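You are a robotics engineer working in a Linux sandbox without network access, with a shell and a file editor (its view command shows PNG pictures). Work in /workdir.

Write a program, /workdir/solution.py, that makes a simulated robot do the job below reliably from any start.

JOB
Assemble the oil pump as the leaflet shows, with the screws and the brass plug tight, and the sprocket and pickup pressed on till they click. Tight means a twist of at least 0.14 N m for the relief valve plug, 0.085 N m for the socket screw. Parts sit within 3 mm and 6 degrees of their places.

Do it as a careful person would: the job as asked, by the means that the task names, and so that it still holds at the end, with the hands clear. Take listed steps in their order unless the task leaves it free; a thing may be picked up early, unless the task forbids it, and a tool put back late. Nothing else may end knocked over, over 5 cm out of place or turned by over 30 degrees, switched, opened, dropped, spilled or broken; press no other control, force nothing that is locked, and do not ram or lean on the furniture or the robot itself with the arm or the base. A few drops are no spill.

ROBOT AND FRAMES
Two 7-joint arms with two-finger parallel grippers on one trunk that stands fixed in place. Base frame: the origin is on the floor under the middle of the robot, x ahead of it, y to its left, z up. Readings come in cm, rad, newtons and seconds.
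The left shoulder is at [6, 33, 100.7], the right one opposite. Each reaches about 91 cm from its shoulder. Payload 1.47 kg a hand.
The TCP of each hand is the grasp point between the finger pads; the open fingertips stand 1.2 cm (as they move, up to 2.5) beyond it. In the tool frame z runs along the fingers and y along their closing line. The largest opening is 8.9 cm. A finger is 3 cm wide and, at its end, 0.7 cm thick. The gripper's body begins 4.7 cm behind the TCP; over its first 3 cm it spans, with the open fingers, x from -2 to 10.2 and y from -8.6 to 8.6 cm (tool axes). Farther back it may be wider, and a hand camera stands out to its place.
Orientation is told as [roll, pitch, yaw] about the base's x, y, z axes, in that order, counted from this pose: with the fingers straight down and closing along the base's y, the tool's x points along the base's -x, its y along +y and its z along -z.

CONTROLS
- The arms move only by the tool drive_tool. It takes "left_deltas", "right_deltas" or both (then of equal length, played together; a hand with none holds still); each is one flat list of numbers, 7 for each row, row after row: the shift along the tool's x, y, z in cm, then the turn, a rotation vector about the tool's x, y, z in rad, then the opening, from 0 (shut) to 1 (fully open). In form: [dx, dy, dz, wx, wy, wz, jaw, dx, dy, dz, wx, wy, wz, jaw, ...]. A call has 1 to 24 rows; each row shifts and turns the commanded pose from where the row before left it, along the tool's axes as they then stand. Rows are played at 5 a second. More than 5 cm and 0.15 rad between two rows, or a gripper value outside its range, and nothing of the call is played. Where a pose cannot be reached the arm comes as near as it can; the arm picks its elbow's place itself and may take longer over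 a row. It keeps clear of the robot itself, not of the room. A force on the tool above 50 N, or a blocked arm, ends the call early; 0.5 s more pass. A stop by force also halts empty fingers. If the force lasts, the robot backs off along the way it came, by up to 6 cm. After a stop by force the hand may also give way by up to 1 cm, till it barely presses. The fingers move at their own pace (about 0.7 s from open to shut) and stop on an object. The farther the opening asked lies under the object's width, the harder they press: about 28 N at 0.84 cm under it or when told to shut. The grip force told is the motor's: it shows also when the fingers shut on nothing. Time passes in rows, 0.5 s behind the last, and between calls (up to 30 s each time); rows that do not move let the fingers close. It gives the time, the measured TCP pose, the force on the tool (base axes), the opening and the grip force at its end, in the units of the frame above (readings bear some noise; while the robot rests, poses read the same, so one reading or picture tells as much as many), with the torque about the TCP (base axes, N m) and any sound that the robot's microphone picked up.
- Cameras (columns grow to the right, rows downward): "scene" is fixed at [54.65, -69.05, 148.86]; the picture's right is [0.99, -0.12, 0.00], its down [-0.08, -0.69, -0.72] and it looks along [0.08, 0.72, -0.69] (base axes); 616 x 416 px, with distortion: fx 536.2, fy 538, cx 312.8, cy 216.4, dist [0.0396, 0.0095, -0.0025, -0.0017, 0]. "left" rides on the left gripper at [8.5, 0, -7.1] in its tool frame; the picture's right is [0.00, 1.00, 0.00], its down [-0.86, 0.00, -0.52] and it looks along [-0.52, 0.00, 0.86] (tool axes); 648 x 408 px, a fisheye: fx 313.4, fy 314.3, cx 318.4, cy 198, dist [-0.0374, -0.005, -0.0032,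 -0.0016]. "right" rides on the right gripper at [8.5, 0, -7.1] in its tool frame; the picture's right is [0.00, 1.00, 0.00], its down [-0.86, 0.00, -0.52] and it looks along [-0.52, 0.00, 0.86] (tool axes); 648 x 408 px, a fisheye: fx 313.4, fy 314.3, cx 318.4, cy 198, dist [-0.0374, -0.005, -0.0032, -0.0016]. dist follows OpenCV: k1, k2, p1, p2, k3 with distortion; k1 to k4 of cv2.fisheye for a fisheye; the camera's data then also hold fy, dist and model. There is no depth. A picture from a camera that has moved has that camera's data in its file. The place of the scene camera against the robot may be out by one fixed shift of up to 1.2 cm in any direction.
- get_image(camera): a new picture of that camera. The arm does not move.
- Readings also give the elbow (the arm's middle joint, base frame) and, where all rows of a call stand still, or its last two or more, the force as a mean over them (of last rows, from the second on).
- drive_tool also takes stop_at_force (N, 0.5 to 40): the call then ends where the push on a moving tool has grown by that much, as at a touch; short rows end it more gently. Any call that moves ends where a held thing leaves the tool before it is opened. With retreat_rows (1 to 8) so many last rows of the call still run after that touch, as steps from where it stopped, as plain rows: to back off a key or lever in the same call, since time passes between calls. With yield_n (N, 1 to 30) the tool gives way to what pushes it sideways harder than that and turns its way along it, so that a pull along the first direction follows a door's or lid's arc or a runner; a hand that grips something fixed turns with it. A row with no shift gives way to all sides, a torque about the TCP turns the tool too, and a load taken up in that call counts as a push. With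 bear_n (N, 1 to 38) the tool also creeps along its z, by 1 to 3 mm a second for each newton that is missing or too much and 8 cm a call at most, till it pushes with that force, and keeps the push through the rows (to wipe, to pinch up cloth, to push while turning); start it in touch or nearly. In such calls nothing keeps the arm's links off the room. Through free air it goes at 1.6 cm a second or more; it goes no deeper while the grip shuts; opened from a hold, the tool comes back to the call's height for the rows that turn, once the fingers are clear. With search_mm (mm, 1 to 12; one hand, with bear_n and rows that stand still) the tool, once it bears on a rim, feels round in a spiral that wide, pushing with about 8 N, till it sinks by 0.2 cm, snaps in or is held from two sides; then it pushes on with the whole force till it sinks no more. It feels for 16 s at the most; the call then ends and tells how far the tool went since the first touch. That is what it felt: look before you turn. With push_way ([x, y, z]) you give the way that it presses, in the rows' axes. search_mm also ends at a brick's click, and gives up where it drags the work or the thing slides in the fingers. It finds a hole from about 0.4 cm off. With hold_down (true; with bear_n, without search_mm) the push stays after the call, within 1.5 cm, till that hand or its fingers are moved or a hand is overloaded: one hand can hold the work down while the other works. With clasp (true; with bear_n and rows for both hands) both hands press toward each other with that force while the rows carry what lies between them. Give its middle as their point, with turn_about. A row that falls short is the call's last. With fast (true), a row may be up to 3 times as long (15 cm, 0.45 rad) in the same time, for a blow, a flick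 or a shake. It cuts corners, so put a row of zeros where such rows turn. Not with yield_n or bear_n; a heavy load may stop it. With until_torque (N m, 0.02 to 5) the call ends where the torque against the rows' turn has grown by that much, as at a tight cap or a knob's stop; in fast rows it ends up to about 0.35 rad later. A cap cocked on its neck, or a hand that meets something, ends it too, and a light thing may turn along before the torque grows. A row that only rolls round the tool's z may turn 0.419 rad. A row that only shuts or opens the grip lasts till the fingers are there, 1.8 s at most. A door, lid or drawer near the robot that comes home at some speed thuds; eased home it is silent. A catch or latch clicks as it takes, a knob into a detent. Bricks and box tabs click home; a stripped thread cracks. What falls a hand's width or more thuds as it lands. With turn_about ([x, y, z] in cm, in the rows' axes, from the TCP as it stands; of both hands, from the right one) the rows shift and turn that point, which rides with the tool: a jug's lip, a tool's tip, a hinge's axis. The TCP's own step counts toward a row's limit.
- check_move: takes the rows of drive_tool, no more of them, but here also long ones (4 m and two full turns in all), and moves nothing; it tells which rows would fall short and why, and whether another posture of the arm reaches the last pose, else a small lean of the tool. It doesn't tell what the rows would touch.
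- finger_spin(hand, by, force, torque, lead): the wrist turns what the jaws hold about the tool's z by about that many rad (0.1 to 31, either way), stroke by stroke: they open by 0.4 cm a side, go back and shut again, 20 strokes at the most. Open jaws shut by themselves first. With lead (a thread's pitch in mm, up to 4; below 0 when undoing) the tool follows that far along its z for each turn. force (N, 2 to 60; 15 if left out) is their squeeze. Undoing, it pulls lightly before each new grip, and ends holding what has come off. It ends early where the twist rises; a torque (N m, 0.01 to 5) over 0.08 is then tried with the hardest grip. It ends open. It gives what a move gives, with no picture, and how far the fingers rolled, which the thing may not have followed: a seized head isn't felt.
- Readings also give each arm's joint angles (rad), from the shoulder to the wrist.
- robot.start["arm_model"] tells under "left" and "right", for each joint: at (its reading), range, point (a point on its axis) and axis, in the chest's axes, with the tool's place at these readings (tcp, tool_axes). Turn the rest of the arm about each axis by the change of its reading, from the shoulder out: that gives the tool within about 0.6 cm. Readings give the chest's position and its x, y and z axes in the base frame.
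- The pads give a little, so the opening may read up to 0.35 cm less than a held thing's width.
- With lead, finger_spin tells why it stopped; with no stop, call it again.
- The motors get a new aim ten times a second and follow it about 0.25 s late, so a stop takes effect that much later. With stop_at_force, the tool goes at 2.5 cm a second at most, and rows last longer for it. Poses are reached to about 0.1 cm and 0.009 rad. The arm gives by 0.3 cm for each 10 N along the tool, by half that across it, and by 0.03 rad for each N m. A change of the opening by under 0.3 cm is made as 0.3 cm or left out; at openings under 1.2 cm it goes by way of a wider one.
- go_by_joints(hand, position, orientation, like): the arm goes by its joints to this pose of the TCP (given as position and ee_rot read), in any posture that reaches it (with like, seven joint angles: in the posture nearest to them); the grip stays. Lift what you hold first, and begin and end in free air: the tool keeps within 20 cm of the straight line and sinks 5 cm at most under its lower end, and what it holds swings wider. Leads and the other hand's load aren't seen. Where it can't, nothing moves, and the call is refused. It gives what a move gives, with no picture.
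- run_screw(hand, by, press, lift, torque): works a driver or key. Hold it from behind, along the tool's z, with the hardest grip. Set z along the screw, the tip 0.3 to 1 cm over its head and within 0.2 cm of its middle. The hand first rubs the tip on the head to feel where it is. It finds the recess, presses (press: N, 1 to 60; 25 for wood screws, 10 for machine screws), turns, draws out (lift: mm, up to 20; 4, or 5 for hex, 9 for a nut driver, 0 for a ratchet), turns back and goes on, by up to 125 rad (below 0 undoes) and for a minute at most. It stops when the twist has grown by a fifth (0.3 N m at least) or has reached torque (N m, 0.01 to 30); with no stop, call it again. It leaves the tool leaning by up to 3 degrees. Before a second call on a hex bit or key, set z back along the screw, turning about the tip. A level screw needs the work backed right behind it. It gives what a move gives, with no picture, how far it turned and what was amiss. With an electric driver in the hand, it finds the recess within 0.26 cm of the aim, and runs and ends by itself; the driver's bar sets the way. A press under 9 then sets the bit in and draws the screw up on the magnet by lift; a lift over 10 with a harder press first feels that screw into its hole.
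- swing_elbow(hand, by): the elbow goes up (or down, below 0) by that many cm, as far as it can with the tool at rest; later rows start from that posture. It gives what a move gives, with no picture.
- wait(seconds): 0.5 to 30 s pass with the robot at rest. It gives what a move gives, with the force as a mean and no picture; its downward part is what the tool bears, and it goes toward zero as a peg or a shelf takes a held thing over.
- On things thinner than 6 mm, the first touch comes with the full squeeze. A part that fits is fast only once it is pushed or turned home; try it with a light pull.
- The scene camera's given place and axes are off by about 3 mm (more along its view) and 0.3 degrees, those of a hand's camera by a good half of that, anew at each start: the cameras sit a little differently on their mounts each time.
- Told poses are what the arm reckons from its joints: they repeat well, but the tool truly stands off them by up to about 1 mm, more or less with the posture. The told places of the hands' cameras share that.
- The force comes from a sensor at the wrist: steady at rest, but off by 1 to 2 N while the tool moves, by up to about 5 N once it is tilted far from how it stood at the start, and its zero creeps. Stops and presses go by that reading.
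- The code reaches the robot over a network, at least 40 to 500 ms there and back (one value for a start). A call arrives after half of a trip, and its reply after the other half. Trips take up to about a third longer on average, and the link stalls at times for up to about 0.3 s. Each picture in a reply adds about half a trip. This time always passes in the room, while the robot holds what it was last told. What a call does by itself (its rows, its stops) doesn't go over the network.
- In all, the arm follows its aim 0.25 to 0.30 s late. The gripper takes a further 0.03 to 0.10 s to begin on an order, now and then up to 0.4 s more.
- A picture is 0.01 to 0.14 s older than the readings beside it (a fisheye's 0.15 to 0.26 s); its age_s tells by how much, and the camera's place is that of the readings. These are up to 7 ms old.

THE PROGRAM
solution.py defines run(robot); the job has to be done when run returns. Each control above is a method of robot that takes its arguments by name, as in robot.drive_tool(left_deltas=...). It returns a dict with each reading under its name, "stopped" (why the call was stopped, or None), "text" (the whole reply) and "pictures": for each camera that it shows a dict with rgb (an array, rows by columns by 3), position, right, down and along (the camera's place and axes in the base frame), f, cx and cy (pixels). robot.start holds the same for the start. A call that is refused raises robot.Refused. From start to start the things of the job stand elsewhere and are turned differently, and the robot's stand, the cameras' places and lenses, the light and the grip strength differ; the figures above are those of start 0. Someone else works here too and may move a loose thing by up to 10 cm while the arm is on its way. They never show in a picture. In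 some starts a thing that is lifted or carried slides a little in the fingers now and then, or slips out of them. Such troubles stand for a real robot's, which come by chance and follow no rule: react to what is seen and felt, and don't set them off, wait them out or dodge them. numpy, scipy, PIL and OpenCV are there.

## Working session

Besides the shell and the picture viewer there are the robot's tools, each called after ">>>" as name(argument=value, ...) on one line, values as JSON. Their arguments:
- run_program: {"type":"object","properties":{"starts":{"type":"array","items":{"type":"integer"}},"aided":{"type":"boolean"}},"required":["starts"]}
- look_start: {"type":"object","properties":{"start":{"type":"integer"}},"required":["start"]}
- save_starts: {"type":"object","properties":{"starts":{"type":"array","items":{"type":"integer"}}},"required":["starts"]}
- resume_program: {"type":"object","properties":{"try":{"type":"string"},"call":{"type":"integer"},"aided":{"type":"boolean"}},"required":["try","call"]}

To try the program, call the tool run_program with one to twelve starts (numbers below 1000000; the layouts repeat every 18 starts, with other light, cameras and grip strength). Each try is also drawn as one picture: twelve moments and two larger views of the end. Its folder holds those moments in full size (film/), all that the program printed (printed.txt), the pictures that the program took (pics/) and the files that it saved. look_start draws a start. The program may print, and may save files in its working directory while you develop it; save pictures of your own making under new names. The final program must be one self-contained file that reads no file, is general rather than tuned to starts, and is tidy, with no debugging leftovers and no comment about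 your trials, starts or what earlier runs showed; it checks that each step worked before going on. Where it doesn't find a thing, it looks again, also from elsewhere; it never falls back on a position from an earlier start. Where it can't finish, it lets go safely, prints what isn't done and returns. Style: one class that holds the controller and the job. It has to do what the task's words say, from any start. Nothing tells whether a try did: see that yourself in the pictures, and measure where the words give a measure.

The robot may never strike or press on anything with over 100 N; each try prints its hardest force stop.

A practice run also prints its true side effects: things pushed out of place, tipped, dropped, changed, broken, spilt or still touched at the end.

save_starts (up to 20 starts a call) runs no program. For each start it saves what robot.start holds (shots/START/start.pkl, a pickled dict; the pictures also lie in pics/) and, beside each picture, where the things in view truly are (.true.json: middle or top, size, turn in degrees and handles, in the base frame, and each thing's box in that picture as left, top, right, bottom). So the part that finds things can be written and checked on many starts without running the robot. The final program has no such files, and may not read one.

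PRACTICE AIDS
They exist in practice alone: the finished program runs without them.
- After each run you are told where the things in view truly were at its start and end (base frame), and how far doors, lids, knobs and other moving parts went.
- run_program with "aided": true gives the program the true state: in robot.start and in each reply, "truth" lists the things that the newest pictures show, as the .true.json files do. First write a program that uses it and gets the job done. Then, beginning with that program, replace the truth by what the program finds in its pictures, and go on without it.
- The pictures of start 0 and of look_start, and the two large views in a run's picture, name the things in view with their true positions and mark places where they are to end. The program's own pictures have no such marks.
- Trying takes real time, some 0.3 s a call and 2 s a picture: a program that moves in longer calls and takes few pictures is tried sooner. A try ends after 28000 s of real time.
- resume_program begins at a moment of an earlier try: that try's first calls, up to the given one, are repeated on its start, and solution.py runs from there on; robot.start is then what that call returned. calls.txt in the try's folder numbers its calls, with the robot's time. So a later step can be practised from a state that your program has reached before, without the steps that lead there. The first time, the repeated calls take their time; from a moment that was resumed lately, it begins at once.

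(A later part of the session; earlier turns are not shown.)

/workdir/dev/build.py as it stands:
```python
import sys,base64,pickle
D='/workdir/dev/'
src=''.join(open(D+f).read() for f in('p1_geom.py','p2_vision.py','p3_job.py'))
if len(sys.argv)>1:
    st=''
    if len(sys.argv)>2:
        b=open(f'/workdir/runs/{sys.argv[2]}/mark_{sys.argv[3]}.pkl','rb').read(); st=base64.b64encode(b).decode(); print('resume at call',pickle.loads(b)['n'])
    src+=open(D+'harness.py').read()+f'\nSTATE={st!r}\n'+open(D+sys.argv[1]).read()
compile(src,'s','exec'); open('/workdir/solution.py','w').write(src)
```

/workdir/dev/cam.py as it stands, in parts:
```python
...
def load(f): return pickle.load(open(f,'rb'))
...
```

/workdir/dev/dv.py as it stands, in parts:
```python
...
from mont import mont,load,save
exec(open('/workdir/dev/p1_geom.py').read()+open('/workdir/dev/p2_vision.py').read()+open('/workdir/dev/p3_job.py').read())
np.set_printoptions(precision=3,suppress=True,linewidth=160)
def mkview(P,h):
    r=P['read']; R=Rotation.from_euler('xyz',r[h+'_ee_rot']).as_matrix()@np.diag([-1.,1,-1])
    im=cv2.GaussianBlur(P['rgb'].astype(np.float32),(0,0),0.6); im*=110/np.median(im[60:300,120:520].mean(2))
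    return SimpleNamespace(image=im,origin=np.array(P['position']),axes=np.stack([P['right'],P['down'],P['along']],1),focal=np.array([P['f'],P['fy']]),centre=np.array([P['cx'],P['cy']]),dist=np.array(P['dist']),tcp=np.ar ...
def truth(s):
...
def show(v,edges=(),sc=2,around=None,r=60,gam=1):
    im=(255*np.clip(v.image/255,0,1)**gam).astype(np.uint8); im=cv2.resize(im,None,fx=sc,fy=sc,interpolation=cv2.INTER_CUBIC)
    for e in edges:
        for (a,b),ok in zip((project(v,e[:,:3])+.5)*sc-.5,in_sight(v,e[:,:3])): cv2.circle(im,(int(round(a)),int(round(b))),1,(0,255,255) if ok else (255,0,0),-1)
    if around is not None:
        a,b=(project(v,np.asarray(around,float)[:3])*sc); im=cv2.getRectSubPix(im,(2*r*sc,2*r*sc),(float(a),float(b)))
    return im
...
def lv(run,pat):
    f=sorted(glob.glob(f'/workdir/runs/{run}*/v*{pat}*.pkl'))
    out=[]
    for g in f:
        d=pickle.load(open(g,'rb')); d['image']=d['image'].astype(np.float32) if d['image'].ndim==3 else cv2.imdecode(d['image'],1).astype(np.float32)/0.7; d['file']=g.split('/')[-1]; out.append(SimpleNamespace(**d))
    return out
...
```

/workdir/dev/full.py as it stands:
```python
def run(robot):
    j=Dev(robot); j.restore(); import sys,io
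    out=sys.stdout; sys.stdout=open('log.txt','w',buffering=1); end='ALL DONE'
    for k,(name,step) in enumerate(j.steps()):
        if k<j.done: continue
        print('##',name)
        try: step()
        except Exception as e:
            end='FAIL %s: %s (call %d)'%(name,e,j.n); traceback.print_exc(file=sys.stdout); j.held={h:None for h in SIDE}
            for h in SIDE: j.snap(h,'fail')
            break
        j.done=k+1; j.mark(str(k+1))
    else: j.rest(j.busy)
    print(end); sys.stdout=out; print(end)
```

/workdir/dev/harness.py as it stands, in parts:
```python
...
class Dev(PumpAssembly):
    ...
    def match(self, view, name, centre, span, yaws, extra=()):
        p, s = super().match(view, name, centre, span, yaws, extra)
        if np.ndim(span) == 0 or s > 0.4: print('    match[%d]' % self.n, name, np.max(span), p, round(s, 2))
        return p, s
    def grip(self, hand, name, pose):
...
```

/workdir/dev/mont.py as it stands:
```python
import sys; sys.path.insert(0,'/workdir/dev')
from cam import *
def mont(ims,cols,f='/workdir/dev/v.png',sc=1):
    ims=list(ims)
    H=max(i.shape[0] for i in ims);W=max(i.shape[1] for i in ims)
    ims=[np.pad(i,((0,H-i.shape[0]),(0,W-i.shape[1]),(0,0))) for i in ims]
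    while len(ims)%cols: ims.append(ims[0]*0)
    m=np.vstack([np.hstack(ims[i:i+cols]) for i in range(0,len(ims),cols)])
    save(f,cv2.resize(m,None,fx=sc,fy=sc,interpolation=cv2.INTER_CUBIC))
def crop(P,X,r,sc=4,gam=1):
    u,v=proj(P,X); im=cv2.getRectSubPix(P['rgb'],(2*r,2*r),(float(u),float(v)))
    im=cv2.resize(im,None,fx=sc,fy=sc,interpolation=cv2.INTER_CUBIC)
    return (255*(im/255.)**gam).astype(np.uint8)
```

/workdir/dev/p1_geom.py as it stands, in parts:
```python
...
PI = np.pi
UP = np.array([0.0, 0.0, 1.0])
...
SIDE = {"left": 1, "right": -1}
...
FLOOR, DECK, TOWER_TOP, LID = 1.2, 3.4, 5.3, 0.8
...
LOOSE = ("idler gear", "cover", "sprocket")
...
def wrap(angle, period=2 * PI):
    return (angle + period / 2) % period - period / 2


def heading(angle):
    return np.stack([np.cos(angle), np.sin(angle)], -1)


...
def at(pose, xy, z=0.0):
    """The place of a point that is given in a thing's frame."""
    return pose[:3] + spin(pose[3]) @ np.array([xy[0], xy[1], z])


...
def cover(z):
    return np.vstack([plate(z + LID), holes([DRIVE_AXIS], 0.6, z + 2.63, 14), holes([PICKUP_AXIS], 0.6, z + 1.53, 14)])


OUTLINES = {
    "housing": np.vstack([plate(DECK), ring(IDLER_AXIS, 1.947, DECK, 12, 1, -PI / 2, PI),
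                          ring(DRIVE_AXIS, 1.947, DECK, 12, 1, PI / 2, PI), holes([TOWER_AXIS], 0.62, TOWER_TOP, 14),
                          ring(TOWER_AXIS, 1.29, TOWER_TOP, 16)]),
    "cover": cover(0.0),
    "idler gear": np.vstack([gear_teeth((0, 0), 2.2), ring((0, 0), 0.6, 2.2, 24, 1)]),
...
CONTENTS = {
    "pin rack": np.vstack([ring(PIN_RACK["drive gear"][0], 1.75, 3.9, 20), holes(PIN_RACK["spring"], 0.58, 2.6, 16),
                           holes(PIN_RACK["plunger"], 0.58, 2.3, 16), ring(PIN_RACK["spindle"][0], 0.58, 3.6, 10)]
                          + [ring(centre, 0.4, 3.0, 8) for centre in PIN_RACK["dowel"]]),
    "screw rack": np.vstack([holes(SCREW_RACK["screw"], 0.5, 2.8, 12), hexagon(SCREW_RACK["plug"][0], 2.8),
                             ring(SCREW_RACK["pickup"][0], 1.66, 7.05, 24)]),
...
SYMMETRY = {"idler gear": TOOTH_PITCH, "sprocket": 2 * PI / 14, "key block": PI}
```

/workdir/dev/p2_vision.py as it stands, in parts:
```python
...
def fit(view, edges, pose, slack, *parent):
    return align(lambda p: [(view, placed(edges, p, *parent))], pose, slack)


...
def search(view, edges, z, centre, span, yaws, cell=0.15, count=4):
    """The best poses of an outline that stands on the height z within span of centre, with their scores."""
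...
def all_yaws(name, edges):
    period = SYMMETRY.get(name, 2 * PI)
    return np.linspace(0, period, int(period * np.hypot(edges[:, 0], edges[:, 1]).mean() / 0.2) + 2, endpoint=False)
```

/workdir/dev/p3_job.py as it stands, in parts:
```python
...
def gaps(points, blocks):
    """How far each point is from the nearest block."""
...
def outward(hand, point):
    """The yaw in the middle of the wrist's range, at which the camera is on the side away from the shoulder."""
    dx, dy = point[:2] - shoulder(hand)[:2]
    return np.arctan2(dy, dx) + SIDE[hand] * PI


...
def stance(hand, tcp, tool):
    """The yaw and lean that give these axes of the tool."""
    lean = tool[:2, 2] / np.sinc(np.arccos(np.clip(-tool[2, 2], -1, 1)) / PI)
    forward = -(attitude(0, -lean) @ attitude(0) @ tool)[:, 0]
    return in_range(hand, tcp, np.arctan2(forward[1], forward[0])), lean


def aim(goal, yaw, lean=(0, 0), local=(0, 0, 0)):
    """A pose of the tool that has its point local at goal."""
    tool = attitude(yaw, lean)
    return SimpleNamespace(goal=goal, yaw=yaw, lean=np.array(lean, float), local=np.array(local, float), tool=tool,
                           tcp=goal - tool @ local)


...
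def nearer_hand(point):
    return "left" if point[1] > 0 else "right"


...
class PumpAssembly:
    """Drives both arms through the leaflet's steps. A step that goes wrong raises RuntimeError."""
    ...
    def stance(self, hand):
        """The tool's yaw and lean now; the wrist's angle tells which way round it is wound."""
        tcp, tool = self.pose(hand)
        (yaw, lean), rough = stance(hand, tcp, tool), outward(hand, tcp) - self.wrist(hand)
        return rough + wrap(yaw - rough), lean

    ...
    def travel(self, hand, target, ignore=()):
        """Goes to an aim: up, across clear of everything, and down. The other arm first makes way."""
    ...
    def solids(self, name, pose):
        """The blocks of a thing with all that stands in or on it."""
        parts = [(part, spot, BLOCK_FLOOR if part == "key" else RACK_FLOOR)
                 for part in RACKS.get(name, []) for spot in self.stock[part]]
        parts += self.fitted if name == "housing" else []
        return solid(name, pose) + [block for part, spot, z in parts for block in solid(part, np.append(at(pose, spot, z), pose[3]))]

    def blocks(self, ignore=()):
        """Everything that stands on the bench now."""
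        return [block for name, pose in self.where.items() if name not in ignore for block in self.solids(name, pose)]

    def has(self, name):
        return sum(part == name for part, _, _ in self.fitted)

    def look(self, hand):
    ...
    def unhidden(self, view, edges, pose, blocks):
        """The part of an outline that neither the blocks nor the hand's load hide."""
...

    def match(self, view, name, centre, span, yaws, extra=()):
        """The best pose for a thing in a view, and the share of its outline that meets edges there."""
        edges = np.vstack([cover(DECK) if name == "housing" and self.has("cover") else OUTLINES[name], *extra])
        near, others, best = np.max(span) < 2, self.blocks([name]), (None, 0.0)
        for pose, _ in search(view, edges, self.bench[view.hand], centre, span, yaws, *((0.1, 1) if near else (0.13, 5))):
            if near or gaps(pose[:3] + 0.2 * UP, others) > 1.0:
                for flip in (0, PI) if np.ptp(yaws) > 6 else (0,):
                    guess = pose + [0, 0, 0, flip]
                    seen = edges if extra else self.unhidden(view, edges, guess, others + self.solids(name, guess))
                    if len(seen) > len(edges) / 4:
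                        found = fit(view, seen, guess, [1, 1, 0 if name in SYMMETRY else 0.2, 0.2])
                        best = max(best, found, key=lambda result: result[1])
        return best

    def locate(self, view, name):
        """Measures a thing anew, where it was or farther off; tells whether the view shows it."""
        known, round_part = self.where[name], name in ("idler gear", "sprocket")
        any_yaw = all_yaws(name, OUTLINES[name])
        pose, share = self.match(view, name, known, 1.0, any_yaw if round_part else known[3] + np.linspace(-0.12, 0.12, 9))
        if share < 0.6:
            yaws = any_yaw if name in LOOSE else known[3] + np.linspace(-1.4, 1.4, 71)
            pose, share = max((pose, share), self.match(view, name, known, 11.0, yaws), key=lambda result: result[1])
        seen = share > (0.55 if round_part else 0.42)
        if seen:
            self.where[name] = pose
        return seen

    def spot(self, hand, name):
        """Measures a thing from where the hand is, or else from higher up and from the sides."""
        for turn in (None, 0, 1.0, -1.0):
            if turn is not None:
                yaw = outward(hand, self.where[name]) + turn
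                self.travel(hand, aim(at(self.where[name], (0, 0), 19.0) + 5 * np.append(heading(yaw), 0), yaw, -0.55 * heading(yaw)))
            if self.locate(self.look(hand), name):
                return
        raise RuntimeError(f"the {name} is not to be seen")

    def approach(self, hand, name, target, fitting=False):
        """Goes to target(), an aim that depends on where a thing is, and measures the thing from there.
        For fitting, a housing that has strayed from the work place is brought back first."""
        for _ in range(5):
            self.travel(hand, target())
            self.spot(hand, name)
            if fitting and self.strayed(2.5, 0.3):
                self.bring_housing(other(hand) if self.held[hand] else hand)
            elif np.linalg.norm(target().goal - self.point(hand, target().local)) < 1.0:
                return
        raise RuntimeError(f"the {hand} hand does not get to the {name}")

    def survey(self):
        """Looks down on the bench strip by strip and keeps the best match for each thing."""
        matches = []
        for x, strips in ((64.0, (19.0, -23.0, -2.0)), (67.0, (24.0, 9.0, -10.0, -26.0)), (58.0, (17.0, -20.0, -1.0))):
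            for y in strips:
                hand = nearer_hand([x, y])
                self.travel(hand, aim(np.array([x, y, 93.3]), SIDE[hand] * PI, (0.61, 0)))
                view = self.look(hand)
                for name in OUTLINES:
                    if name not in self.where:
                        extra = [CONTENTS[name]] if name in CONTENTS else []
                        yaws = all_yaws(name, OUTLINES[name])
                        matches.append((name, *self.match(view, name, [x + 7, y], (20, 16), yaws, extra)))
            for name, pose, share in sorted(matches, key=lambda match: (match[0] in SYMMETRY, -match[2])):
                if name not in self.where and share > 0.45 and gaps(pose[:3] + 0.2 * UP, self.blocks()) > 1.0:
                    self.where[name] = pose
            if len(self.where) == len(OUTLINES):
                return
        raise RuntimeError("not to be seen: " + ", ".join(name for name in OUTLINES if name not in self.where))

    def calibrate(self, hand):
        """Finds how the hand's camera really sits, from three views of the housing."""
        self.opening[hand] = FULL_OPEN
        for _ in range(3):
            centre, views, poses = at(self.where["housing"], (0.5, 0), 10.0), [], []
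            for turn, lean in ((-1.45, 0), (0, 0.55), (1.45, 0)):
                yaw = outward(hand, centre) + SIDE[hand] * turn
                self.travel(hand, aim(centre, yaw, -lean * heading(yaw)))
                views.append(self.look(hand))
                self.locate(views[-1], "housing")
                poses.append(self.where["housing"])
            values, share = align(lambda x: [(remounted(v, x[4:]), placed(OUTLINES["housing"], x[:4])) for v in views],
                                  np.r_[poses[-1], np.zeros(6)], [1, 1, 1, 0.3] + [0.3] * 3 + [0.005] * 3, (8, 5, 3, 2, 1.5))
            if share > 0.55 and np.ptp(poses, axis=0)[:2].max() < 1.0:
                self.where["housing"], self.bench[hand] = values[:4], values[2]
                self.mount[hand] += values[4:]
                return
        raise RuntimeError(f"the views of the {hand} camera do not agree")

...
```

```bash
cd /workdir/dev && python3 - <<'E'
s=open('p3_job.py').read()
def R(a,b,n=1):
    global s
    assert s.count(a)==n,(s.count(a),a)
    s=s.replace(a,b)
a=s.index("    def match(self"); b=s.index("    def approach(")
s=s[:a]+'''    def match(self, view, name, centre, span, yaws, extra=()):
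        """The poses that a thing may have in a view, best first, with the share of its outline that meets edges."""
        edges = np.vstack([cover(DECK) if name == "housing" and self.has("cover") else OUTLINES[name], *extra])
        near, others, matches = np.max(span) < 2, self.blocks([name]), []
        for pose, score in search(view, edges, self.bench[view.hand], centre, span, yaws, *((0.1, 1) if near else (0.14, 4))):
            if near or gaps(pose[:3] + 0.2 * UP, others) > 1.0:
                for flip in (0, PI) if np.ptp(yaws) > 6 else (0,):
                    guess = pose + [0, 0, 0, flip]
                    seen = edges if extra else self.unhidden(view, edges, guess, others + self.solids(name, guess))
                    if len(seen) > len(edges) / 4:
                        found, share = fit(view, seen, guess, [1, 1, 0 if name in SYMMETRY else 0.2, 0.2])
                        matches.append(SimpleNamespace(name=name, pose=found, share=share, merit=share + score / 2))
        return sorted(matches, key=lambda match: -match.merit)

    def locate(self, view, name):
        """Measures a thing anew, where it was or farther off; tells whether the view shows it."""
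        known, round_part = self.where[name], name in ("idler gear", "sprocket")
        any_yaw = all_yaws(name, OUTLINES[name])
        matches = self.match(view, name, known, 1.0, any_yaw if round_part else known[3] + np.linspace(-0.12, 0.12, 9))
        if not any(match.share > 0.6 for match in matches):
            matches += self.match(view, name, known, 11.0, any_yaw if name in LOOSE else known[3] + np.linspace(-1.4, 1.4, 71))
        matches = [match for match in matches if match.share > (0.55 if round_part else 0.42)]
        if matches:
            self.where[name] = max(matches, key=lambda match: match.merit).pose
        return bool(matches)

    def spot(self, hand, name):
        """Measures a thing from where the hand is, else from higher up and from the sides, else over the whole bench."""
        for turn in (None, 0, 1.0, -1.0):
            if turn is not None:
                yaw = outward(hand, self.where[name]) + turn
                place = at(self.where[name], (0, 0), 19.0) + 5 * np.append(heading(yaw), 0)
                self.travel(hand, aim(place, yaw, -0.55 * heading(yaw)))
            if self.locate(self.look(hand), name):
                return
        del self.where[name]
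        self.survey([name])

'''+s[b:]
a=s.index("    def survey(self"); b=s.index("    def calibrate(")
s=s[:a]+'''    def survey(self, names=tuple(OUTLINES)):
        """Looks down on the bench strip by strip and keeps the best match for each of these things."""
        matches, missing = [], list(names)
        for x, strips in ((64.0, (19.0, -23.0, -2.0)), (67.0, (24.0, 9.0, -10.0, -26.0)), (56.0, (17.0, -20.0, -1.0))):
            for y in strips:
                hand = nearer_hand([x, y])
                self.travel(hand, aim(np.array([x, y, 93.3]), SIDE[hand] * PI, (0.61, 0)))
                view = self.look(hand)
                for name in missing:
                    extra = [CONTENTS[name]] if name in CONTENTS and not self.fitted else []
                    matches += self.match(view, name, [x + 7, y], (20, 16), all_yaws(name, OUTLINES[name]), extra)
            for match in sorted(matches, key=lambda match: (match.name in SYMMETRY, -match.merit)):
                if match.name in missing and match.merit > 0.7 and gaps(match.pose[:3] + 0.2 * UP, self.blocks()) > 1.0:
                    self.where[match.name] = match.pose
                    missing.remove(match.name)
            if not missing:
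                return
        raise RuntimeError("not to be seen: " + ", ".join(missing))

'''+s[b:]
open('p3_job.py','w').write(s)
s=open('harness.py').read()
R('''        p, s = super().match(view, name, centre, span, yaws, extra)
        if np.ndim(span) == 0 or s > 0.4: print('    match[%d]' % self.n, name, np.max(span), p, round(s, 2))
        return p, s''','''        ms = super().match(view, name, centre, span, yaws, extra)
        for m in ms[:1]:
            if np.ndim(span) == 0 or m.merit > 0.6: print('    match[%d]' % self.n, name, np.max(span), m.pose, '%.2f %.2f' % (m.share, m.merit))
        return ms''')
open('harness.py','w').write(s)
E
cat > t.py <<'E'
from dv import *
for s in (2,6,15):
    j=PumpAssembly(SimpleNamespace(start={})); T=truth(s)
    for k,y in enumerate((19,-23,-2)):
        P=pickle.load(open(f'/workdir/runs/005_start{s}/s{k}.pkl','rb')); h='left' if k==0 else 'right'
        v=mkview(P,h); v.hand=h; t=time.time()
        for name in OUTLINES:
            for m in j.match(v,name,[71,y],(20,16),all_yaws(name,OUTLINES[name]),[CONTENTS[name]] if name in CONTENTS else [])[:2]:
                if m.merit>0.62: print(s,k,name,m.pose,'%.2f %.2f'%(m.share,m.merit),'OK' if np.linalg.norm((m.pose-T[name])[:2])<1 and abs(wrap(m.pose[3]-T[name][3],SYMMETRY.get(name,2*PI)))<0.3 else 'false')
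E
python3 t.py | sort -k1,1n -k3,3 -s; python3 build.py full.py
```

```text
2 0 cover [82.405 11.944 74.289  4.695] 1.00 1.43 OK
2 0 cover [82.407 11.936 74.288  7.837] 0.82 1.25 false
2 2 cover [82.368 11.991 74.157  4.699] 0.93 1.32 OK
2 2 cover [82.378 11.995 74.141  7.84 ] 0.73 1.11 false
2 2 housing [68.124 -0.542 74.069  5.124] 0.91 1.32 OK
2 2 housing [68.118 -0.646 74.166  8.266] 0.76 1.18 false
2 0 idler gear [72.891 14.072 74.     0.054] 0.93 1.20 OK
2 2 idler gear [72.836 14.268 74.     0.058] 0.92 1.06 OK
2 0 key block [81.362 10.462 74.     3.124] 0.45 0.65 false
2 0 key block [63.932 14.749 74.     1.573] 0.42 0.63 false
2 1 key block [ 75.616 -26.494  74.      0.015] 0.64 1.00 OK
2 1 key block [ 75.591 -25.232  74.      0.027] 0.38 0.63 false
2 0 pin rack [61.618 18.543 74.255 -0.006] 0.73 1.13 OK
2 0 pin rack [61.614 18.547 74.265  3.137] 0.70 1.10 false
2 1 pin rack [ 61.69  -23.741  74.293   3.141] 0.54 0.74 false
2 1 pin rack [ 61.691 -23.746  74.284   6.283] 0.54 0.74 false
2 0 screw rack [61.618 19.053 74.283 -0.004] 0.53 0.76 false
2 0 screw rack [61.61  18.065 74.232  3.136] 0.52 0.72 false
2 1 screw rack [ 61.674 -23.285  74.203  -0.   ] 0.79 1.06 OK
2 1 screw rack [ 61.687 -23.259  74.275   3.141] 0.50 0.78 false
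2 0 sprocket [83.227 13.295 74.     0.126] 0.50 0.72 false
2 0 sprocket [80.431 10.501 74.     0.398] 0.48 0.71 false
2 1 sprocket [ 69.878 -16.871  74.     -0.069] 0.88 1.16 OK
2 2 sprocket [ 69.849 -16.795  74.      0.378] 0.84 1.12 OK
2 2 sprocket [80.319 10.909 74.     0.018] 0.62 0.80 false
6 0 cover [87.173 18.906 74.095  5.287] 0.99 1.39 OK
6 0 cover [87.16  18.892 74.116  8.428] 0.75 1.15 false
6 2 housing [73.827 -3.432 73.877  4.788] 0.99 1.40 OK
6 2 housing [73.826 -3.44  73.885  7.929] 0.80 1.21 false
6 2 idler gear [64.859  0.403 74.     0.223] 0.95 1.27 OK
6 0 key block [83.392 20.411 74.     0.573] 0.59 0.82 false
6 0 key block [63.773 14.673 74.     1.565] 0.49 0.74 false
6 1 key block [ 75.443 -26.736  74.      0.008] 0.61 0.97 OK
6 1 key block [ 73.785 -26.744  74.      0.003] 0.46 0.66 false
6 0 pin rack [61.429 18.397 74.044 -0.008] 0.71 1.14 OK
6 0 pin rack [61.429 18.396 74.06   3.134] 0.66 1.09 false
6 1 pin rack [ 61.437 -24.368  73.988   0.   ] 0.58 0.78 false
6 1 pin rack [ 61.432 -24.423  73.983   3.142] 0.55 0.75 false
6 0 screw rack [61.437 18.897 74.076 -0.007] 0.51 0.75 false
6 0 screw rack [61.439 18.899 74.087  3.135] 0.46 0.70 false
6 1 screw rack [ 61.445 -23.716  73.976   0.001] 0.84 1.13 OK
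6 1 screw rack [ 61.454 -23.67   74.127   3.145] 0.39 0.69 false
6 0 sprocket [87.145 20.335 74.     0.462] 0.46 0.67 false
6 0 sprocket [86.291 16.582 74.     0.178] 0.48 0.67 false
6 1 sprocket [ 73.448 -17.77   74.      0.115] 0.84 1.09 OK
6 2 sprocket [ 73.387 -17.748  74.      0.108] 0.76 1.05 OK
6 2 sprocket [64.809  0.999 74.    -0.075] 0.52 0.71 false
15 0 cover [72.208 25.328 73.886  4.993] 0.95 1.42 OK
15 0 cover [72.21  25.323 73.879  8.135] 0.81 1.28 false
15 2 cover [71.01  -1.625 76.663  1.796] 0.61 0.76 false
15 2 cover [71.014 -1.618 76.653  4.937] 0.61 0.75 false
15 2 housing [71.039 -1.447 73.889  4.942] 0.79 1.20 OK
15 2 housing [71.024 -1.56  73.983  8.08 ] 0.62 1.03 false
15 0 idler gear [80.998  9.845 74.     0.362] 0.95 1.26 OK
15 2 idler gear [81.212  9.372 74.     0.353] 0.88 1.17 OK
15 1 key block [ 75.586 -26.73   74.      0.001] 0.64 1.00 OK
15 1 key block [ 75.538 -25.624  74.      0.031] 0.40 0.65 OK
15 0 pin rack [61.498 18.516 73.972 -0.002] 0.72 1.12 OK
15 0 pin rack [61.496 18.513 73.986  3.141] 0.67 1.07 false
15 1 pin rack [ 61.639 -24.306  74.058   6.283] 0.54 0.75 false
15 1 pin rack [ 61.636 -24.374  74.057   3.142] 0.52 0.73 false
15 0 screw rack [61.502 17.996 74.028 -0.001] 0.48 0.72 false
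15 0 screw rack [61.497 18.004 74.01   3.139] 0.48 0.72 false
15 1 screw rack [ 61.636 -23.656  74.041  -0.   ] 0.75 1.02 OK
15 1 screw rack [ 61.639 -23.729  74.113   3.143] 0.47 0.74 false
15 0 sprocket [70.555 23.406 74.     0.313] 0.44 0.65 false
15 0 sprocket [81.363  9.605 74.    -0.031] 0.47 0.65 false
15 1 sprocket [82.795 -7.006 74.     0.243] 0.61 0.85 OK
15 2 sprocket [82.864 -7.109 74.     0.204] 0.88 1.18 OK
15 2 sprocket [81.617 10.216 74.    -0.027] 0.45 0.66 false
```

```bash
cd /workdir/dev && cat > t.py <<'E'
from dv import *
for s in (2,6,15):
    T=truth(s)
    for k,name in enumerate(('pin rack','screw rack')):
        P=pickle.load(open(f'/workdir/runs/005_start{s}/s{k}.pkl','rb')); h='left' if k==0 else 'right'
        v=mkview(P,h); e=np.vstack([OUTLINES[name],CONTENTS[name]])
        print(s,name,[round(search(v,e,74,T[name],1,[y],0.14,1)[0][1],2) for y in (0,PI)],[round(search(v,CONTENTS[name],74,T[name],0.4,[y],0.1,1)[0][1],2) for y in (0,PI)])
E
python3 t.py
```

```text
2 pin rack [0.81, 0.63] [0.57, 0.22]
2 screw rack [0.56, 0.31] [0.56, 0.09]
6 pin rack [0.84, 0.63] [0.63, 0.15]
6 screw rack [0.59, 0.31] [0.63, 0.07]
15 pin rack [0.82, 0.66] [0.58, 0.2]
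15 screw rack [0.54, 0.3] [0.54, 0.07]
```

```bash
cd /workdir/dev && sed -i 's/for flip in (0, PI) if np.ptp(yaws) > 6 else (0,):/for flip in (0, PI) if name in ("cover", "housing") and np.ptp(yaws) > 6 else (0,):/; s/match.merit > 0.7 and/match.merit > 0.86 and/' p3_job.py && python3 build.py full.py
```

```text
(no output)
```

>>> run_program(starts=[100,101])

```text
start 100: the program ran to its end; ended at 173 s after 104 calls; force stops 0; side effects: op spindle is still touched; picture: runs/023_start100/film.png
truly, at the start (base frame, cm): pump housing middle [64.6, -1.1, 76.7], turned -81.0 degrees; dowel pin middle [59.0, 23.0, 75.9], turned -90.0 degrees; dowel pin middle [59.0, 19.0, 75.9], turned -90.0 degrees; idler spindle middle [59.0, 14.5, 76.2], turned -90.0 degrees; idler gear middle [78.1, 12.8, 75.1], turned -76.0 degrees; drive gear middle [64.0, 14.5, 78.2], turned -90.0 degrees; relief plunger middle [64.0, 23.0, 75.6], turned -90.0 degrees; relief spring middle [64.0, 19.0, 75.8], turned -90.0 degrees; pump cover middle [71.5, 22.1, 75.3], turned -90.0 degrees; socket screw middle [58.9, -18.1, 75.8], turned -90.0 degrees; socket screw middle [58.9, -21.7, 75.8], turned -90.0 degrees; socket screw middle [58.9, -25.3, 75.8], turned -90.0 degrees; socket screw middle [58.9, -28.9, 75.8], turned -90.0 degrees; relief valve plug middle [63.9, -18.7, 75.8], turned -90.0 degrees; drive sprocket middle [77.0, -9.8, 74.8], turned -72.0 degrees; oil pickup middle [63.9, -23.9, 77.9], turned -90.0 degrees
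truly, at the end (base frame, cm): pump housing middle [60.2, -2.1, 76.7], turned -90.0 degrees; dowel pin middle [59.0, 23.0, 75.9], turned -90.0 degrees; dowel pin middle [59.0, 19.0, 75.9], turned -90.0 degrees; idler spindle middle [58.8, 13.7, 79.5], turned -91.0 degrees; idler gear middle [78.1, 12.8, 75.1], turned -76.0 degrees; drive gear middle [64.0, 14.5, 78.2], turned -90.0 degrees; relief plunger middle [64.0, 23.0, 75.6], turned -90.0 degrees; relief spring middle [64.0, 19.0, 75.8], turned -90.0 degrees; pump cover middle [71.5, 22.1, 75.3], turned -90.0 degrees; socket screw middle [58.9, -18.1, 75.8], turned -90.0 degrees; socket screw middle [58.9, -21.7, 75.8], turned -90.0 degrees; socket screw middle [58.9, -25.3, 75.8], turned -90.0 degrees; socket screw middle [58.9, -28.9, 75.8], turned -90.0 degrees; relief valve plug middle [63.9, -18.7, 75.8], turned -90.0 degrees; drive sprocket middle [77.0, -9.8, 74.8], turned -72.0 degrees; oil pickup middle [63.9, -23.9, 77.9], turned -90.0 degrees
FAIL fit the spindle: the left hand does not get to the housing (call 100)

start 101: the program ran to its end; ended at 98 s after 50 calls; force stops 0; side effects: none; picture: runs/023_start101/film.png
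truly, at the start (base frame, cm): pump housing middle [75.1, -3.3, 76.7], turned -89.0 degrees; dowel pin middle [59.0, 23.0, 75.9], turned -90.0 degrees; dowel pin middle [59.0, 19.0, 75.9], turned -90.0 degrees; idler spindle middle [59.0, 14.5, 76.2], turned -90.0 degrees; idler gear middle [60.6, 5.8, 75.1], turned -99.0 degrees; drive gear middle [64.0, 14.5, 78.2], turned -90.0 degrees; relief plunger middle [64.0, 23.0, 75.6], turned -90.0 degrees; relief spring middle [64.0, 19.0, 75.8], turned -90.0 degrees; pump cover middle [79.9, 24.9, 75.3], turned -90.0 degrees; socket screw middle [58.9, -18.1, 75.8], turned -90.0 degrees; socket screw middle [58.9, -21.7, 75.8], turned -90.0 degrees; socket screw middle [58.9, -25.3, 75.8], turned -90.0 degrees; socket screw middle [58.9, -28.9, 75.8], turned -90.0 degrees; relief valve plug middle [63.9, -18.7, 75.8], turned -90.0 degrees; drive sprocket middle [67.6, -10.3, 74.8], turned -106.0 degrees; oil pickup middle [63.9, -23.9, 77.9], turned -90.0 degrees
truly, at the end (base frame, cm): pump housing middle [75.1, -3.3, 76.7], turned -89.0 degrees; dowel pin middle [59.0, 23.0, 75.9], turned -90.0 degrees; dowel pin middle [59.0, 19.0, 75.9], turned -90.0 degrees; idler spindle middle [59.0, 14.5, 76.2], turned -90.0 degrees; idler gear middle [60.6, 5.8, 75.1], turned -99.0 degrees; drive gear middle [64.0, 14.5, 78.2], turned -90.0 degrees; relief plunger middle [64.0, 23.0, 75.6], turned -90.0 degrees; relief spring middle [64.0, 19.0, 75.8], turned -90.0 degrees; pump cover middle [79.9, 24.9, 75.3], turned -90.0 degrees; socket screw middle [58.9, -18.1, 75.8], turned -90.0 degrees; socket screw middle [58.9, -21.7, 75.8], turned -90.0 degrees; socket screw middle [58.9, -25.3, 75.8], turned -90.0 degrees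; socket screw middle [58.9, -28.9, 75.8], turned -90.0 degrees; relief valve plug middle [63.9, -18.7, 75.8], turned -90.0 degrees; drive sprocket middle [67.6, -10.3, 74.8], turned -106.0 degrees; oil pickup middle [63.9, -23.9, 77.9], turned -90.0 degrees
FAIL set up the housing: the left hand did not get hold of the idler gear (call 46)
```

```bash
cd /workdir/runs; cut -c1-170 023_start100/log.txt | grep -v '^  File\|^    [a-z_]*(\|\^\^' | tail -42; echo; cut -c1-170 023_start101/log.txt | tail -42
```

```text
    match[6] pin rack 20 [61.55 18.68 73.84 -0.  ] 0.63 1.03
    match[6] screw rack 20 [61.54 18.18 73.85 -0.  ] 0.48 0.71
    match[6] key block 20 [63.9  14.94 74.    1.57] 0.43 0.64
    match[10] sprocket 20 [ 76.98 -10.12  74.     0.1 ] 0.89 1.22
    match[10] pin rack 20 [ 61.68 -24.14  73.67  -0.  ] 0.50 0.75
    match[10] screw rack 20 [ 61.67 -23.65  73.62  -0.  ] 0.86 1.30
    match[10] key block 20 [ 75.58 -26.57  74.    -0.01] 0.34 0.73
    match[13] housing 20 [64.5   0.09 73.55  4.86] 0.96 1.40
    match[13] cover 20 [64.5   0.09 76.17  8.  ] 0.80 0.97
    match[13] idler gear 20 [78.05 12.44 74.    0.55] 0.92 1.23
    match[13] sprocket 20 [76.94 -9.85 74.    0.11] 0.71 0.97
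    match[13] screw rack 20 [88.28 -8.61 73.96  6.07] 0.49 0.64
    match[24] key block 20 [ 75.55 -26.47  74.     0.01] 0.70 0.97
    match[27] key block 20 [ 75.6  -26.7   74.    -0.03] 0.46 0.78
== mark 2 call 28 t 71.3
## set up the housing
    match[31] housing 1.0 [64.44  0.   73.57  4.86] 0.90 1.18
    match[44] housing 1.0 [60.25 -1.03 73.58 -1.57] 0.89 1.18
    match[47] housing 1.0 [60.3  -1.01 73.56 -1.57] 0.91 1.24
    match[50] housing 1.0 [60.28 -0.91 73.58 -1.57] 0.92 1.28
    match[53] housing 1.0 [60.07 -0.81 73.57 -1.57] 0.90 1.26
   cal [60.2  -0.89 73.92 -1.57] [-0.02  0.01 -0.36] [-0.32 -0.16  0.3 ]
    match[57] housing 1.0 [60.28 -0.65 73.76 -1.57] 0.79 1.22
    match[60] housing 1.0 [60.23 -0.63 73.72 -1.57] 0.88 1.31
    match[63] housing 1.0 [59.94 -0.77 73.71 -1.57] 0.88 1.28
   cal [60.12 -0.73 74.04 -1.56] [ 0.06  0.03 -0.34] [-0.05  0.3  -0.55]
== mark 3 call 64 t 129.9
## fit the spindle
    match[67] pin rack 1.0 [61.41 18.56 74.11  0.01] 0.99 1.41
   grip left spindle 1.2 [-0.26  0.41  0.09] [-1.01  0.    4.88]
    match[88] housing 1.0 [60.23 -0.74 74.1  -1.56] 0.85 1.15
    match[91] housing 1.0 [60.24 -0.76 74.12 -1.56] 0.84 1.14
    match[94] housing 1.0 [60.27 -0.72 74.13 -1.56] 0.83 1.13
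    match[97] housing 1.0 [60.21 -0.76 74.11 -1.56] 0.81 1.13
    match[100] housing 1.0 [60.23 -0.74 74.11 -1.56] 0.82 1.13
Traceback (most recent call last):
RuntimeError: the left hand does not get to the housing
FAIL fit the spindle: the left hand does not get to the housing (call 100)

    match[10] sprocket 20 [ 67.69 -10.24  74.    -0.05] 0.73 1.02
    match[10] pin rack 20 [ 61.66 -23.93  73.77   0.  ] 0.52 0.77
    match[10] screw rack 20 [ 61.66 -23.4   73.78   0.  ] 0.86 1.32
    match[10] key block 20 [ 75.41 -26.38  74.     0.01] 0.39 0.78
    match[13] housing 20 [75.21 -1.89 73.77  4.73] 0.94 1.39
    match[13] cover 20 [75.2  -1.89 76.4   7.88] 0.78 0.95
    match[13] idler gear 20 [60.74  5.79 74.    0.16] 0.96 1.24
    match[13] sprocket 20 [ 67.7  -10.12  74.    -0.05] 0.76 1.05
    match[13] pin rack 20 [87.24 -7.72 74.84  0.01] 0.48 0.63
    match[24] key block 20 [ 75.62 -26.3   74.     0.  ] 0.66 0.97
    match[27] key block 20 [ 75.6  -26.44  74.    -0.02] 0.46 0.82
== mark 2 call 28 t 68.0
## set up the housing
    plan left idler gear 45.0 [-0. -0.] True
    match[32] idler gear 1.0 [60.56  5.78 74.    0.15] 0.99 1.40
    plan left idler gear 45.0 [-0. -0.] True
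    plan left idler gear 45.0 [-0. -0.] True
    plan left idler gear 45.0 [-0. -0.] True
   grip left idler gear 4.72 [0.02 0.02 0.02] None
Traceback (most recent call last):
  File "solution.py", line 1231, in run
    try: step()
         ~~~~^^
  File "solution.py", line 971, in set_up
    self.bring_housing("right")
    ~~~~~~~~~~~~~~~~~~^^^^^^^^^
  File "solution.py", line 886, in bring_housing
    self.clear_lane()
    ~~~~~~~~~~~~~~~^^
  File "solution.py", line 858, in clear_lane
    self.set_aside(self.take_loose(blocking[0])[0])
                   ~~~~~~~~~~~~~~~^^^^^^^^^^^^^
  File "solution.py", line 804, in take_loose
    self.grip(hand, name, np.append(pose[:3], plan.yaw + wrap(pose[3] - plan.yaw, SYMMETRY.get(name, 2 * PI))))
    ~~~~~~~~~^^^^^^^^^^^^^^^^^^^^^^^^^^^^^^^^^^^^^^^^^^^^^^^^^^^^^^^^^^^^^^^^^^^^^^^^^^^^^^^^^^^^^^^^^^^^^^^^^^
  File "solution.py", line 1198, in grip
    try: super().grip(hand, name, pose)
         ~~~~~~~~~~~~^^^^^^^^^^^^^^^^^^
  File "solution.py", line 728, in grip
    raise RuntimeError(f"the {hand} hand did not get hold of the {name}")
RuntimeError: the left hand did not get hold of the idler gear
FAIL set up the housing: the left hand did not get hold of the idler gear (call 46)
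```

```bash
cd /workdir/runs; sed -n '28,52p' 023_start101/calls.txt | paste -sd' '; sed -n '64,104p' 023_start100/calls.txt | paste -sd' '; cd ../dev; cat > t.py <<'E'
from dv import *
vs=lv('023_start101','')[-3:]+lv('023_start100','')[-8:-5]
for v in vs: print(v.file,v.tcp,v.width,stance(v.hand,v.tcp,v.tool))
mont([show(v,[],1) for v in vs],3)
E
python3 t.py
```

```text
28 68.0 s wait 29 70.0 s drive_tool 30 75.5 s drive_tool 31 76.7 s wait 32 76.8 s get_image 33 81.6 s drive_tool 34 83.3 s drive_tool 35 84.1 s drive_tool 36 85.2 s drive_tool 37 86.0 s drive_tool 38 86.9 s drive_tool 39 87.7 s drive_tool 40 88.5 s drive_tool 41 89.4 s drive_tool 42 90.3 s drive_tool 43 91.5 s drive_tool 44 92.6 s wait 45 93.9 s drive_tool 46 95.0 s wait 47 96.1 s wait 48 96.2 s get_image 49 97.4 s wait 50 97.7 s get_image
64 129.9 s wait 65 132.3 s drive_tool 66 133.5 s wait 67 133.7 s get_image 68 135.3 s drive_tool 69 136.5 s wait 70 140.6 s drive_tool 71 141.6 s drive_tool 72 142.5 s drive_tool 73 143.5 s drive_tool 74 144.4 s drive_tool 75 145.6 s drive_tool 76 146.7 s drive_tool 77 147.9 s drive_tool 78 149.0 s drive_tool 79 150.0 s drive_tool 80 151.2 s drive_tool 81 152.4 s wait 82 153.6 s wait 83 153.8 s get_image 84 155.2 s drive_tool 85 156.8 s drive_tool 86 158.0 s drive_tool 87 159.2 s wait 88 159.4 s get_image 89 160.7 s drive_tool 90 161.9 s wait 91 162.1 s get_image 92 163.4 s drive_tool 93 164.6 s wait 94 164.8 s get_image 95 166.0 s drive_tool 96 167.3 s wait 97 167.5 s get_image 98 168.7 s drive_tool 99 169.8 s wait 100 170.1 s get_image 101 171.5 s wait 102 171.7 s get_image 103 173.0 s wait 104 173.2 s get_image
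v0032_.pkl [60.67  5.86 81.21] 6.48 (np.float64(0.7849969999967501), array([-0.004,  0.001]))
v0048_fail.pkl [60.57  5.74 80.3 ] 4.72 (np.float64(5.253185307179587), array([-0.003, -0.002]))
v0050_fail.pkl [ 48.01 -29.91  96.08] 8.88 (np.float64(-3.1431793071670855), array([-0.004, -0.003]))
v0083_grip spindle.pkl [57.88 14.26 79.65] 1.2 (np.float64(0.31899999999999995), array([-0.001, -0.   ]))
v0088_spindle.pkl [57.89 14.15 83.05] 1.2 (np.float64(0.31899999999999995), array([0., 0.]))
v0091_spindle.pkl [57.81 14.02 83.03] 1.2 (np.float64(0.31300000000000017), array([-0.002, -0.001]))
```

View /workdir/dev/v.png

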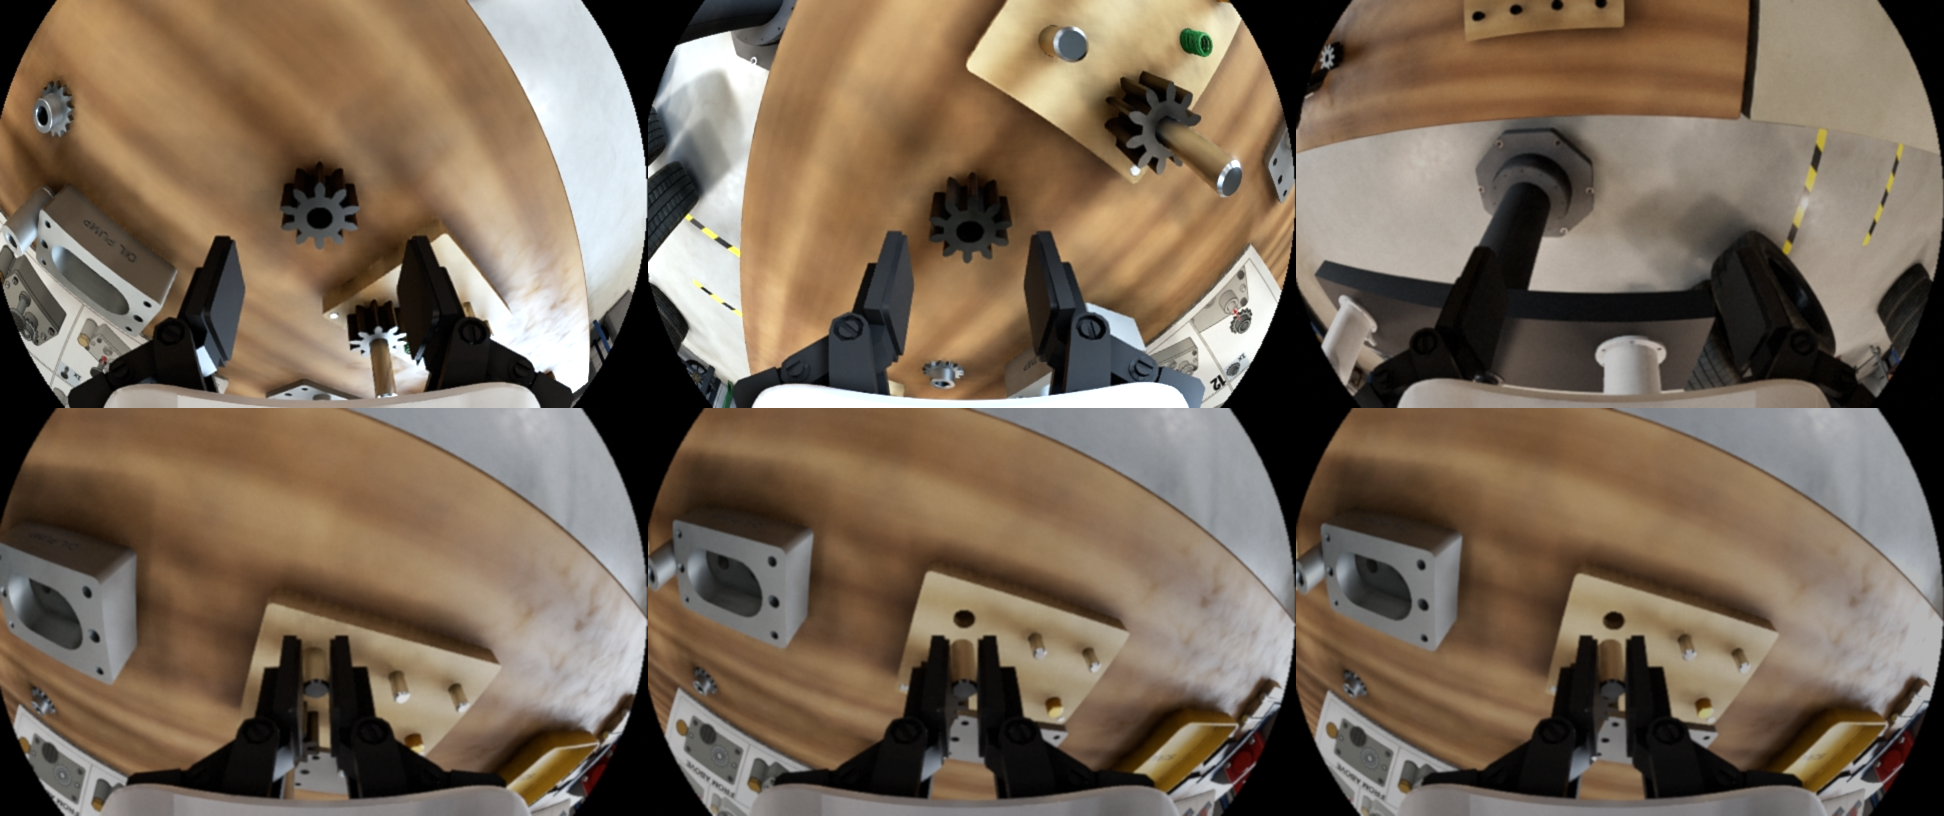

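```bash
cd /workdir/dev && cat > ed.py <<'E'
class F:
    def __init__(s,f): s.f='/workdir/dev/'+f; s.s=open(s.f).read()
    def R(s,a,b,n=1):
        assert s.s.count(a)==n or (n==0 and a in s.s),(s.s.count(a),a)
        s.s=s.s.replace(a,b); return s
    def between(s,a,b,new):
        i=s.s.index(a); j=s.s.index(b,i); s.s=s.s[:i]+new+s.s[j:]; return s
    def __enter__(s): return s
    def __exit__(s,t,*a):
        if t is None: open(s.f,'w').write(s.s)
E
python3 - <<'E'
from ed import F
with F('p3_job.py') as f:
    f.R('''        return self.state[hand + "_joint angles"][6]''','''        """The last joint's angle, counted clockwise as seen from above."""
        return -SIDE[hand] * self.state[hand + "_joint angles"][6]''')
    f.R('''            raise RuntimeError(f"the {hand} arm was stopped on its way: {self.state['stopped']}")
''','''            raise RuntimeError(f"the {hand} arm was stopped on its way: {self.state['stopped']}")
        if np.linalg.norm(self.pose(hand)[0] - end) > 1.0:
            raise RuntimeError(f"the {hand} arm fell short of its aim")
''')
    f.R("0 if name in SYMMETRY else 0.2","0 if name in WHEELS else 0.2")
    f.R('''known, round_part = self.where[name], name in ("idler gear", "sprocket")
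        any_yaw = all_yaws(name, OUTLINES[name])''','''known, any_yaw = self.where[name], all_yaws(name, OUTLINES[name])''')
    f.R("if round_part else","if name in WHEELS else",2)
with F('p1_geom.py') as f:
    f.R('LOOSE = ("idler gear", "cover", "sprocket")','LOOSE, WHEELS = ("idler gear", "cover", "sprocket"), ("idler gear", "sprocket")')
with F('full.py') as f:
    f.R("traceback.print_exc(file=sys.stdout)","print([(t.name,t.lineno) for t in traceback.extract_tb(e.__traceback__)])")
E
python3 build.py full.py
```

```text
(no output)
```

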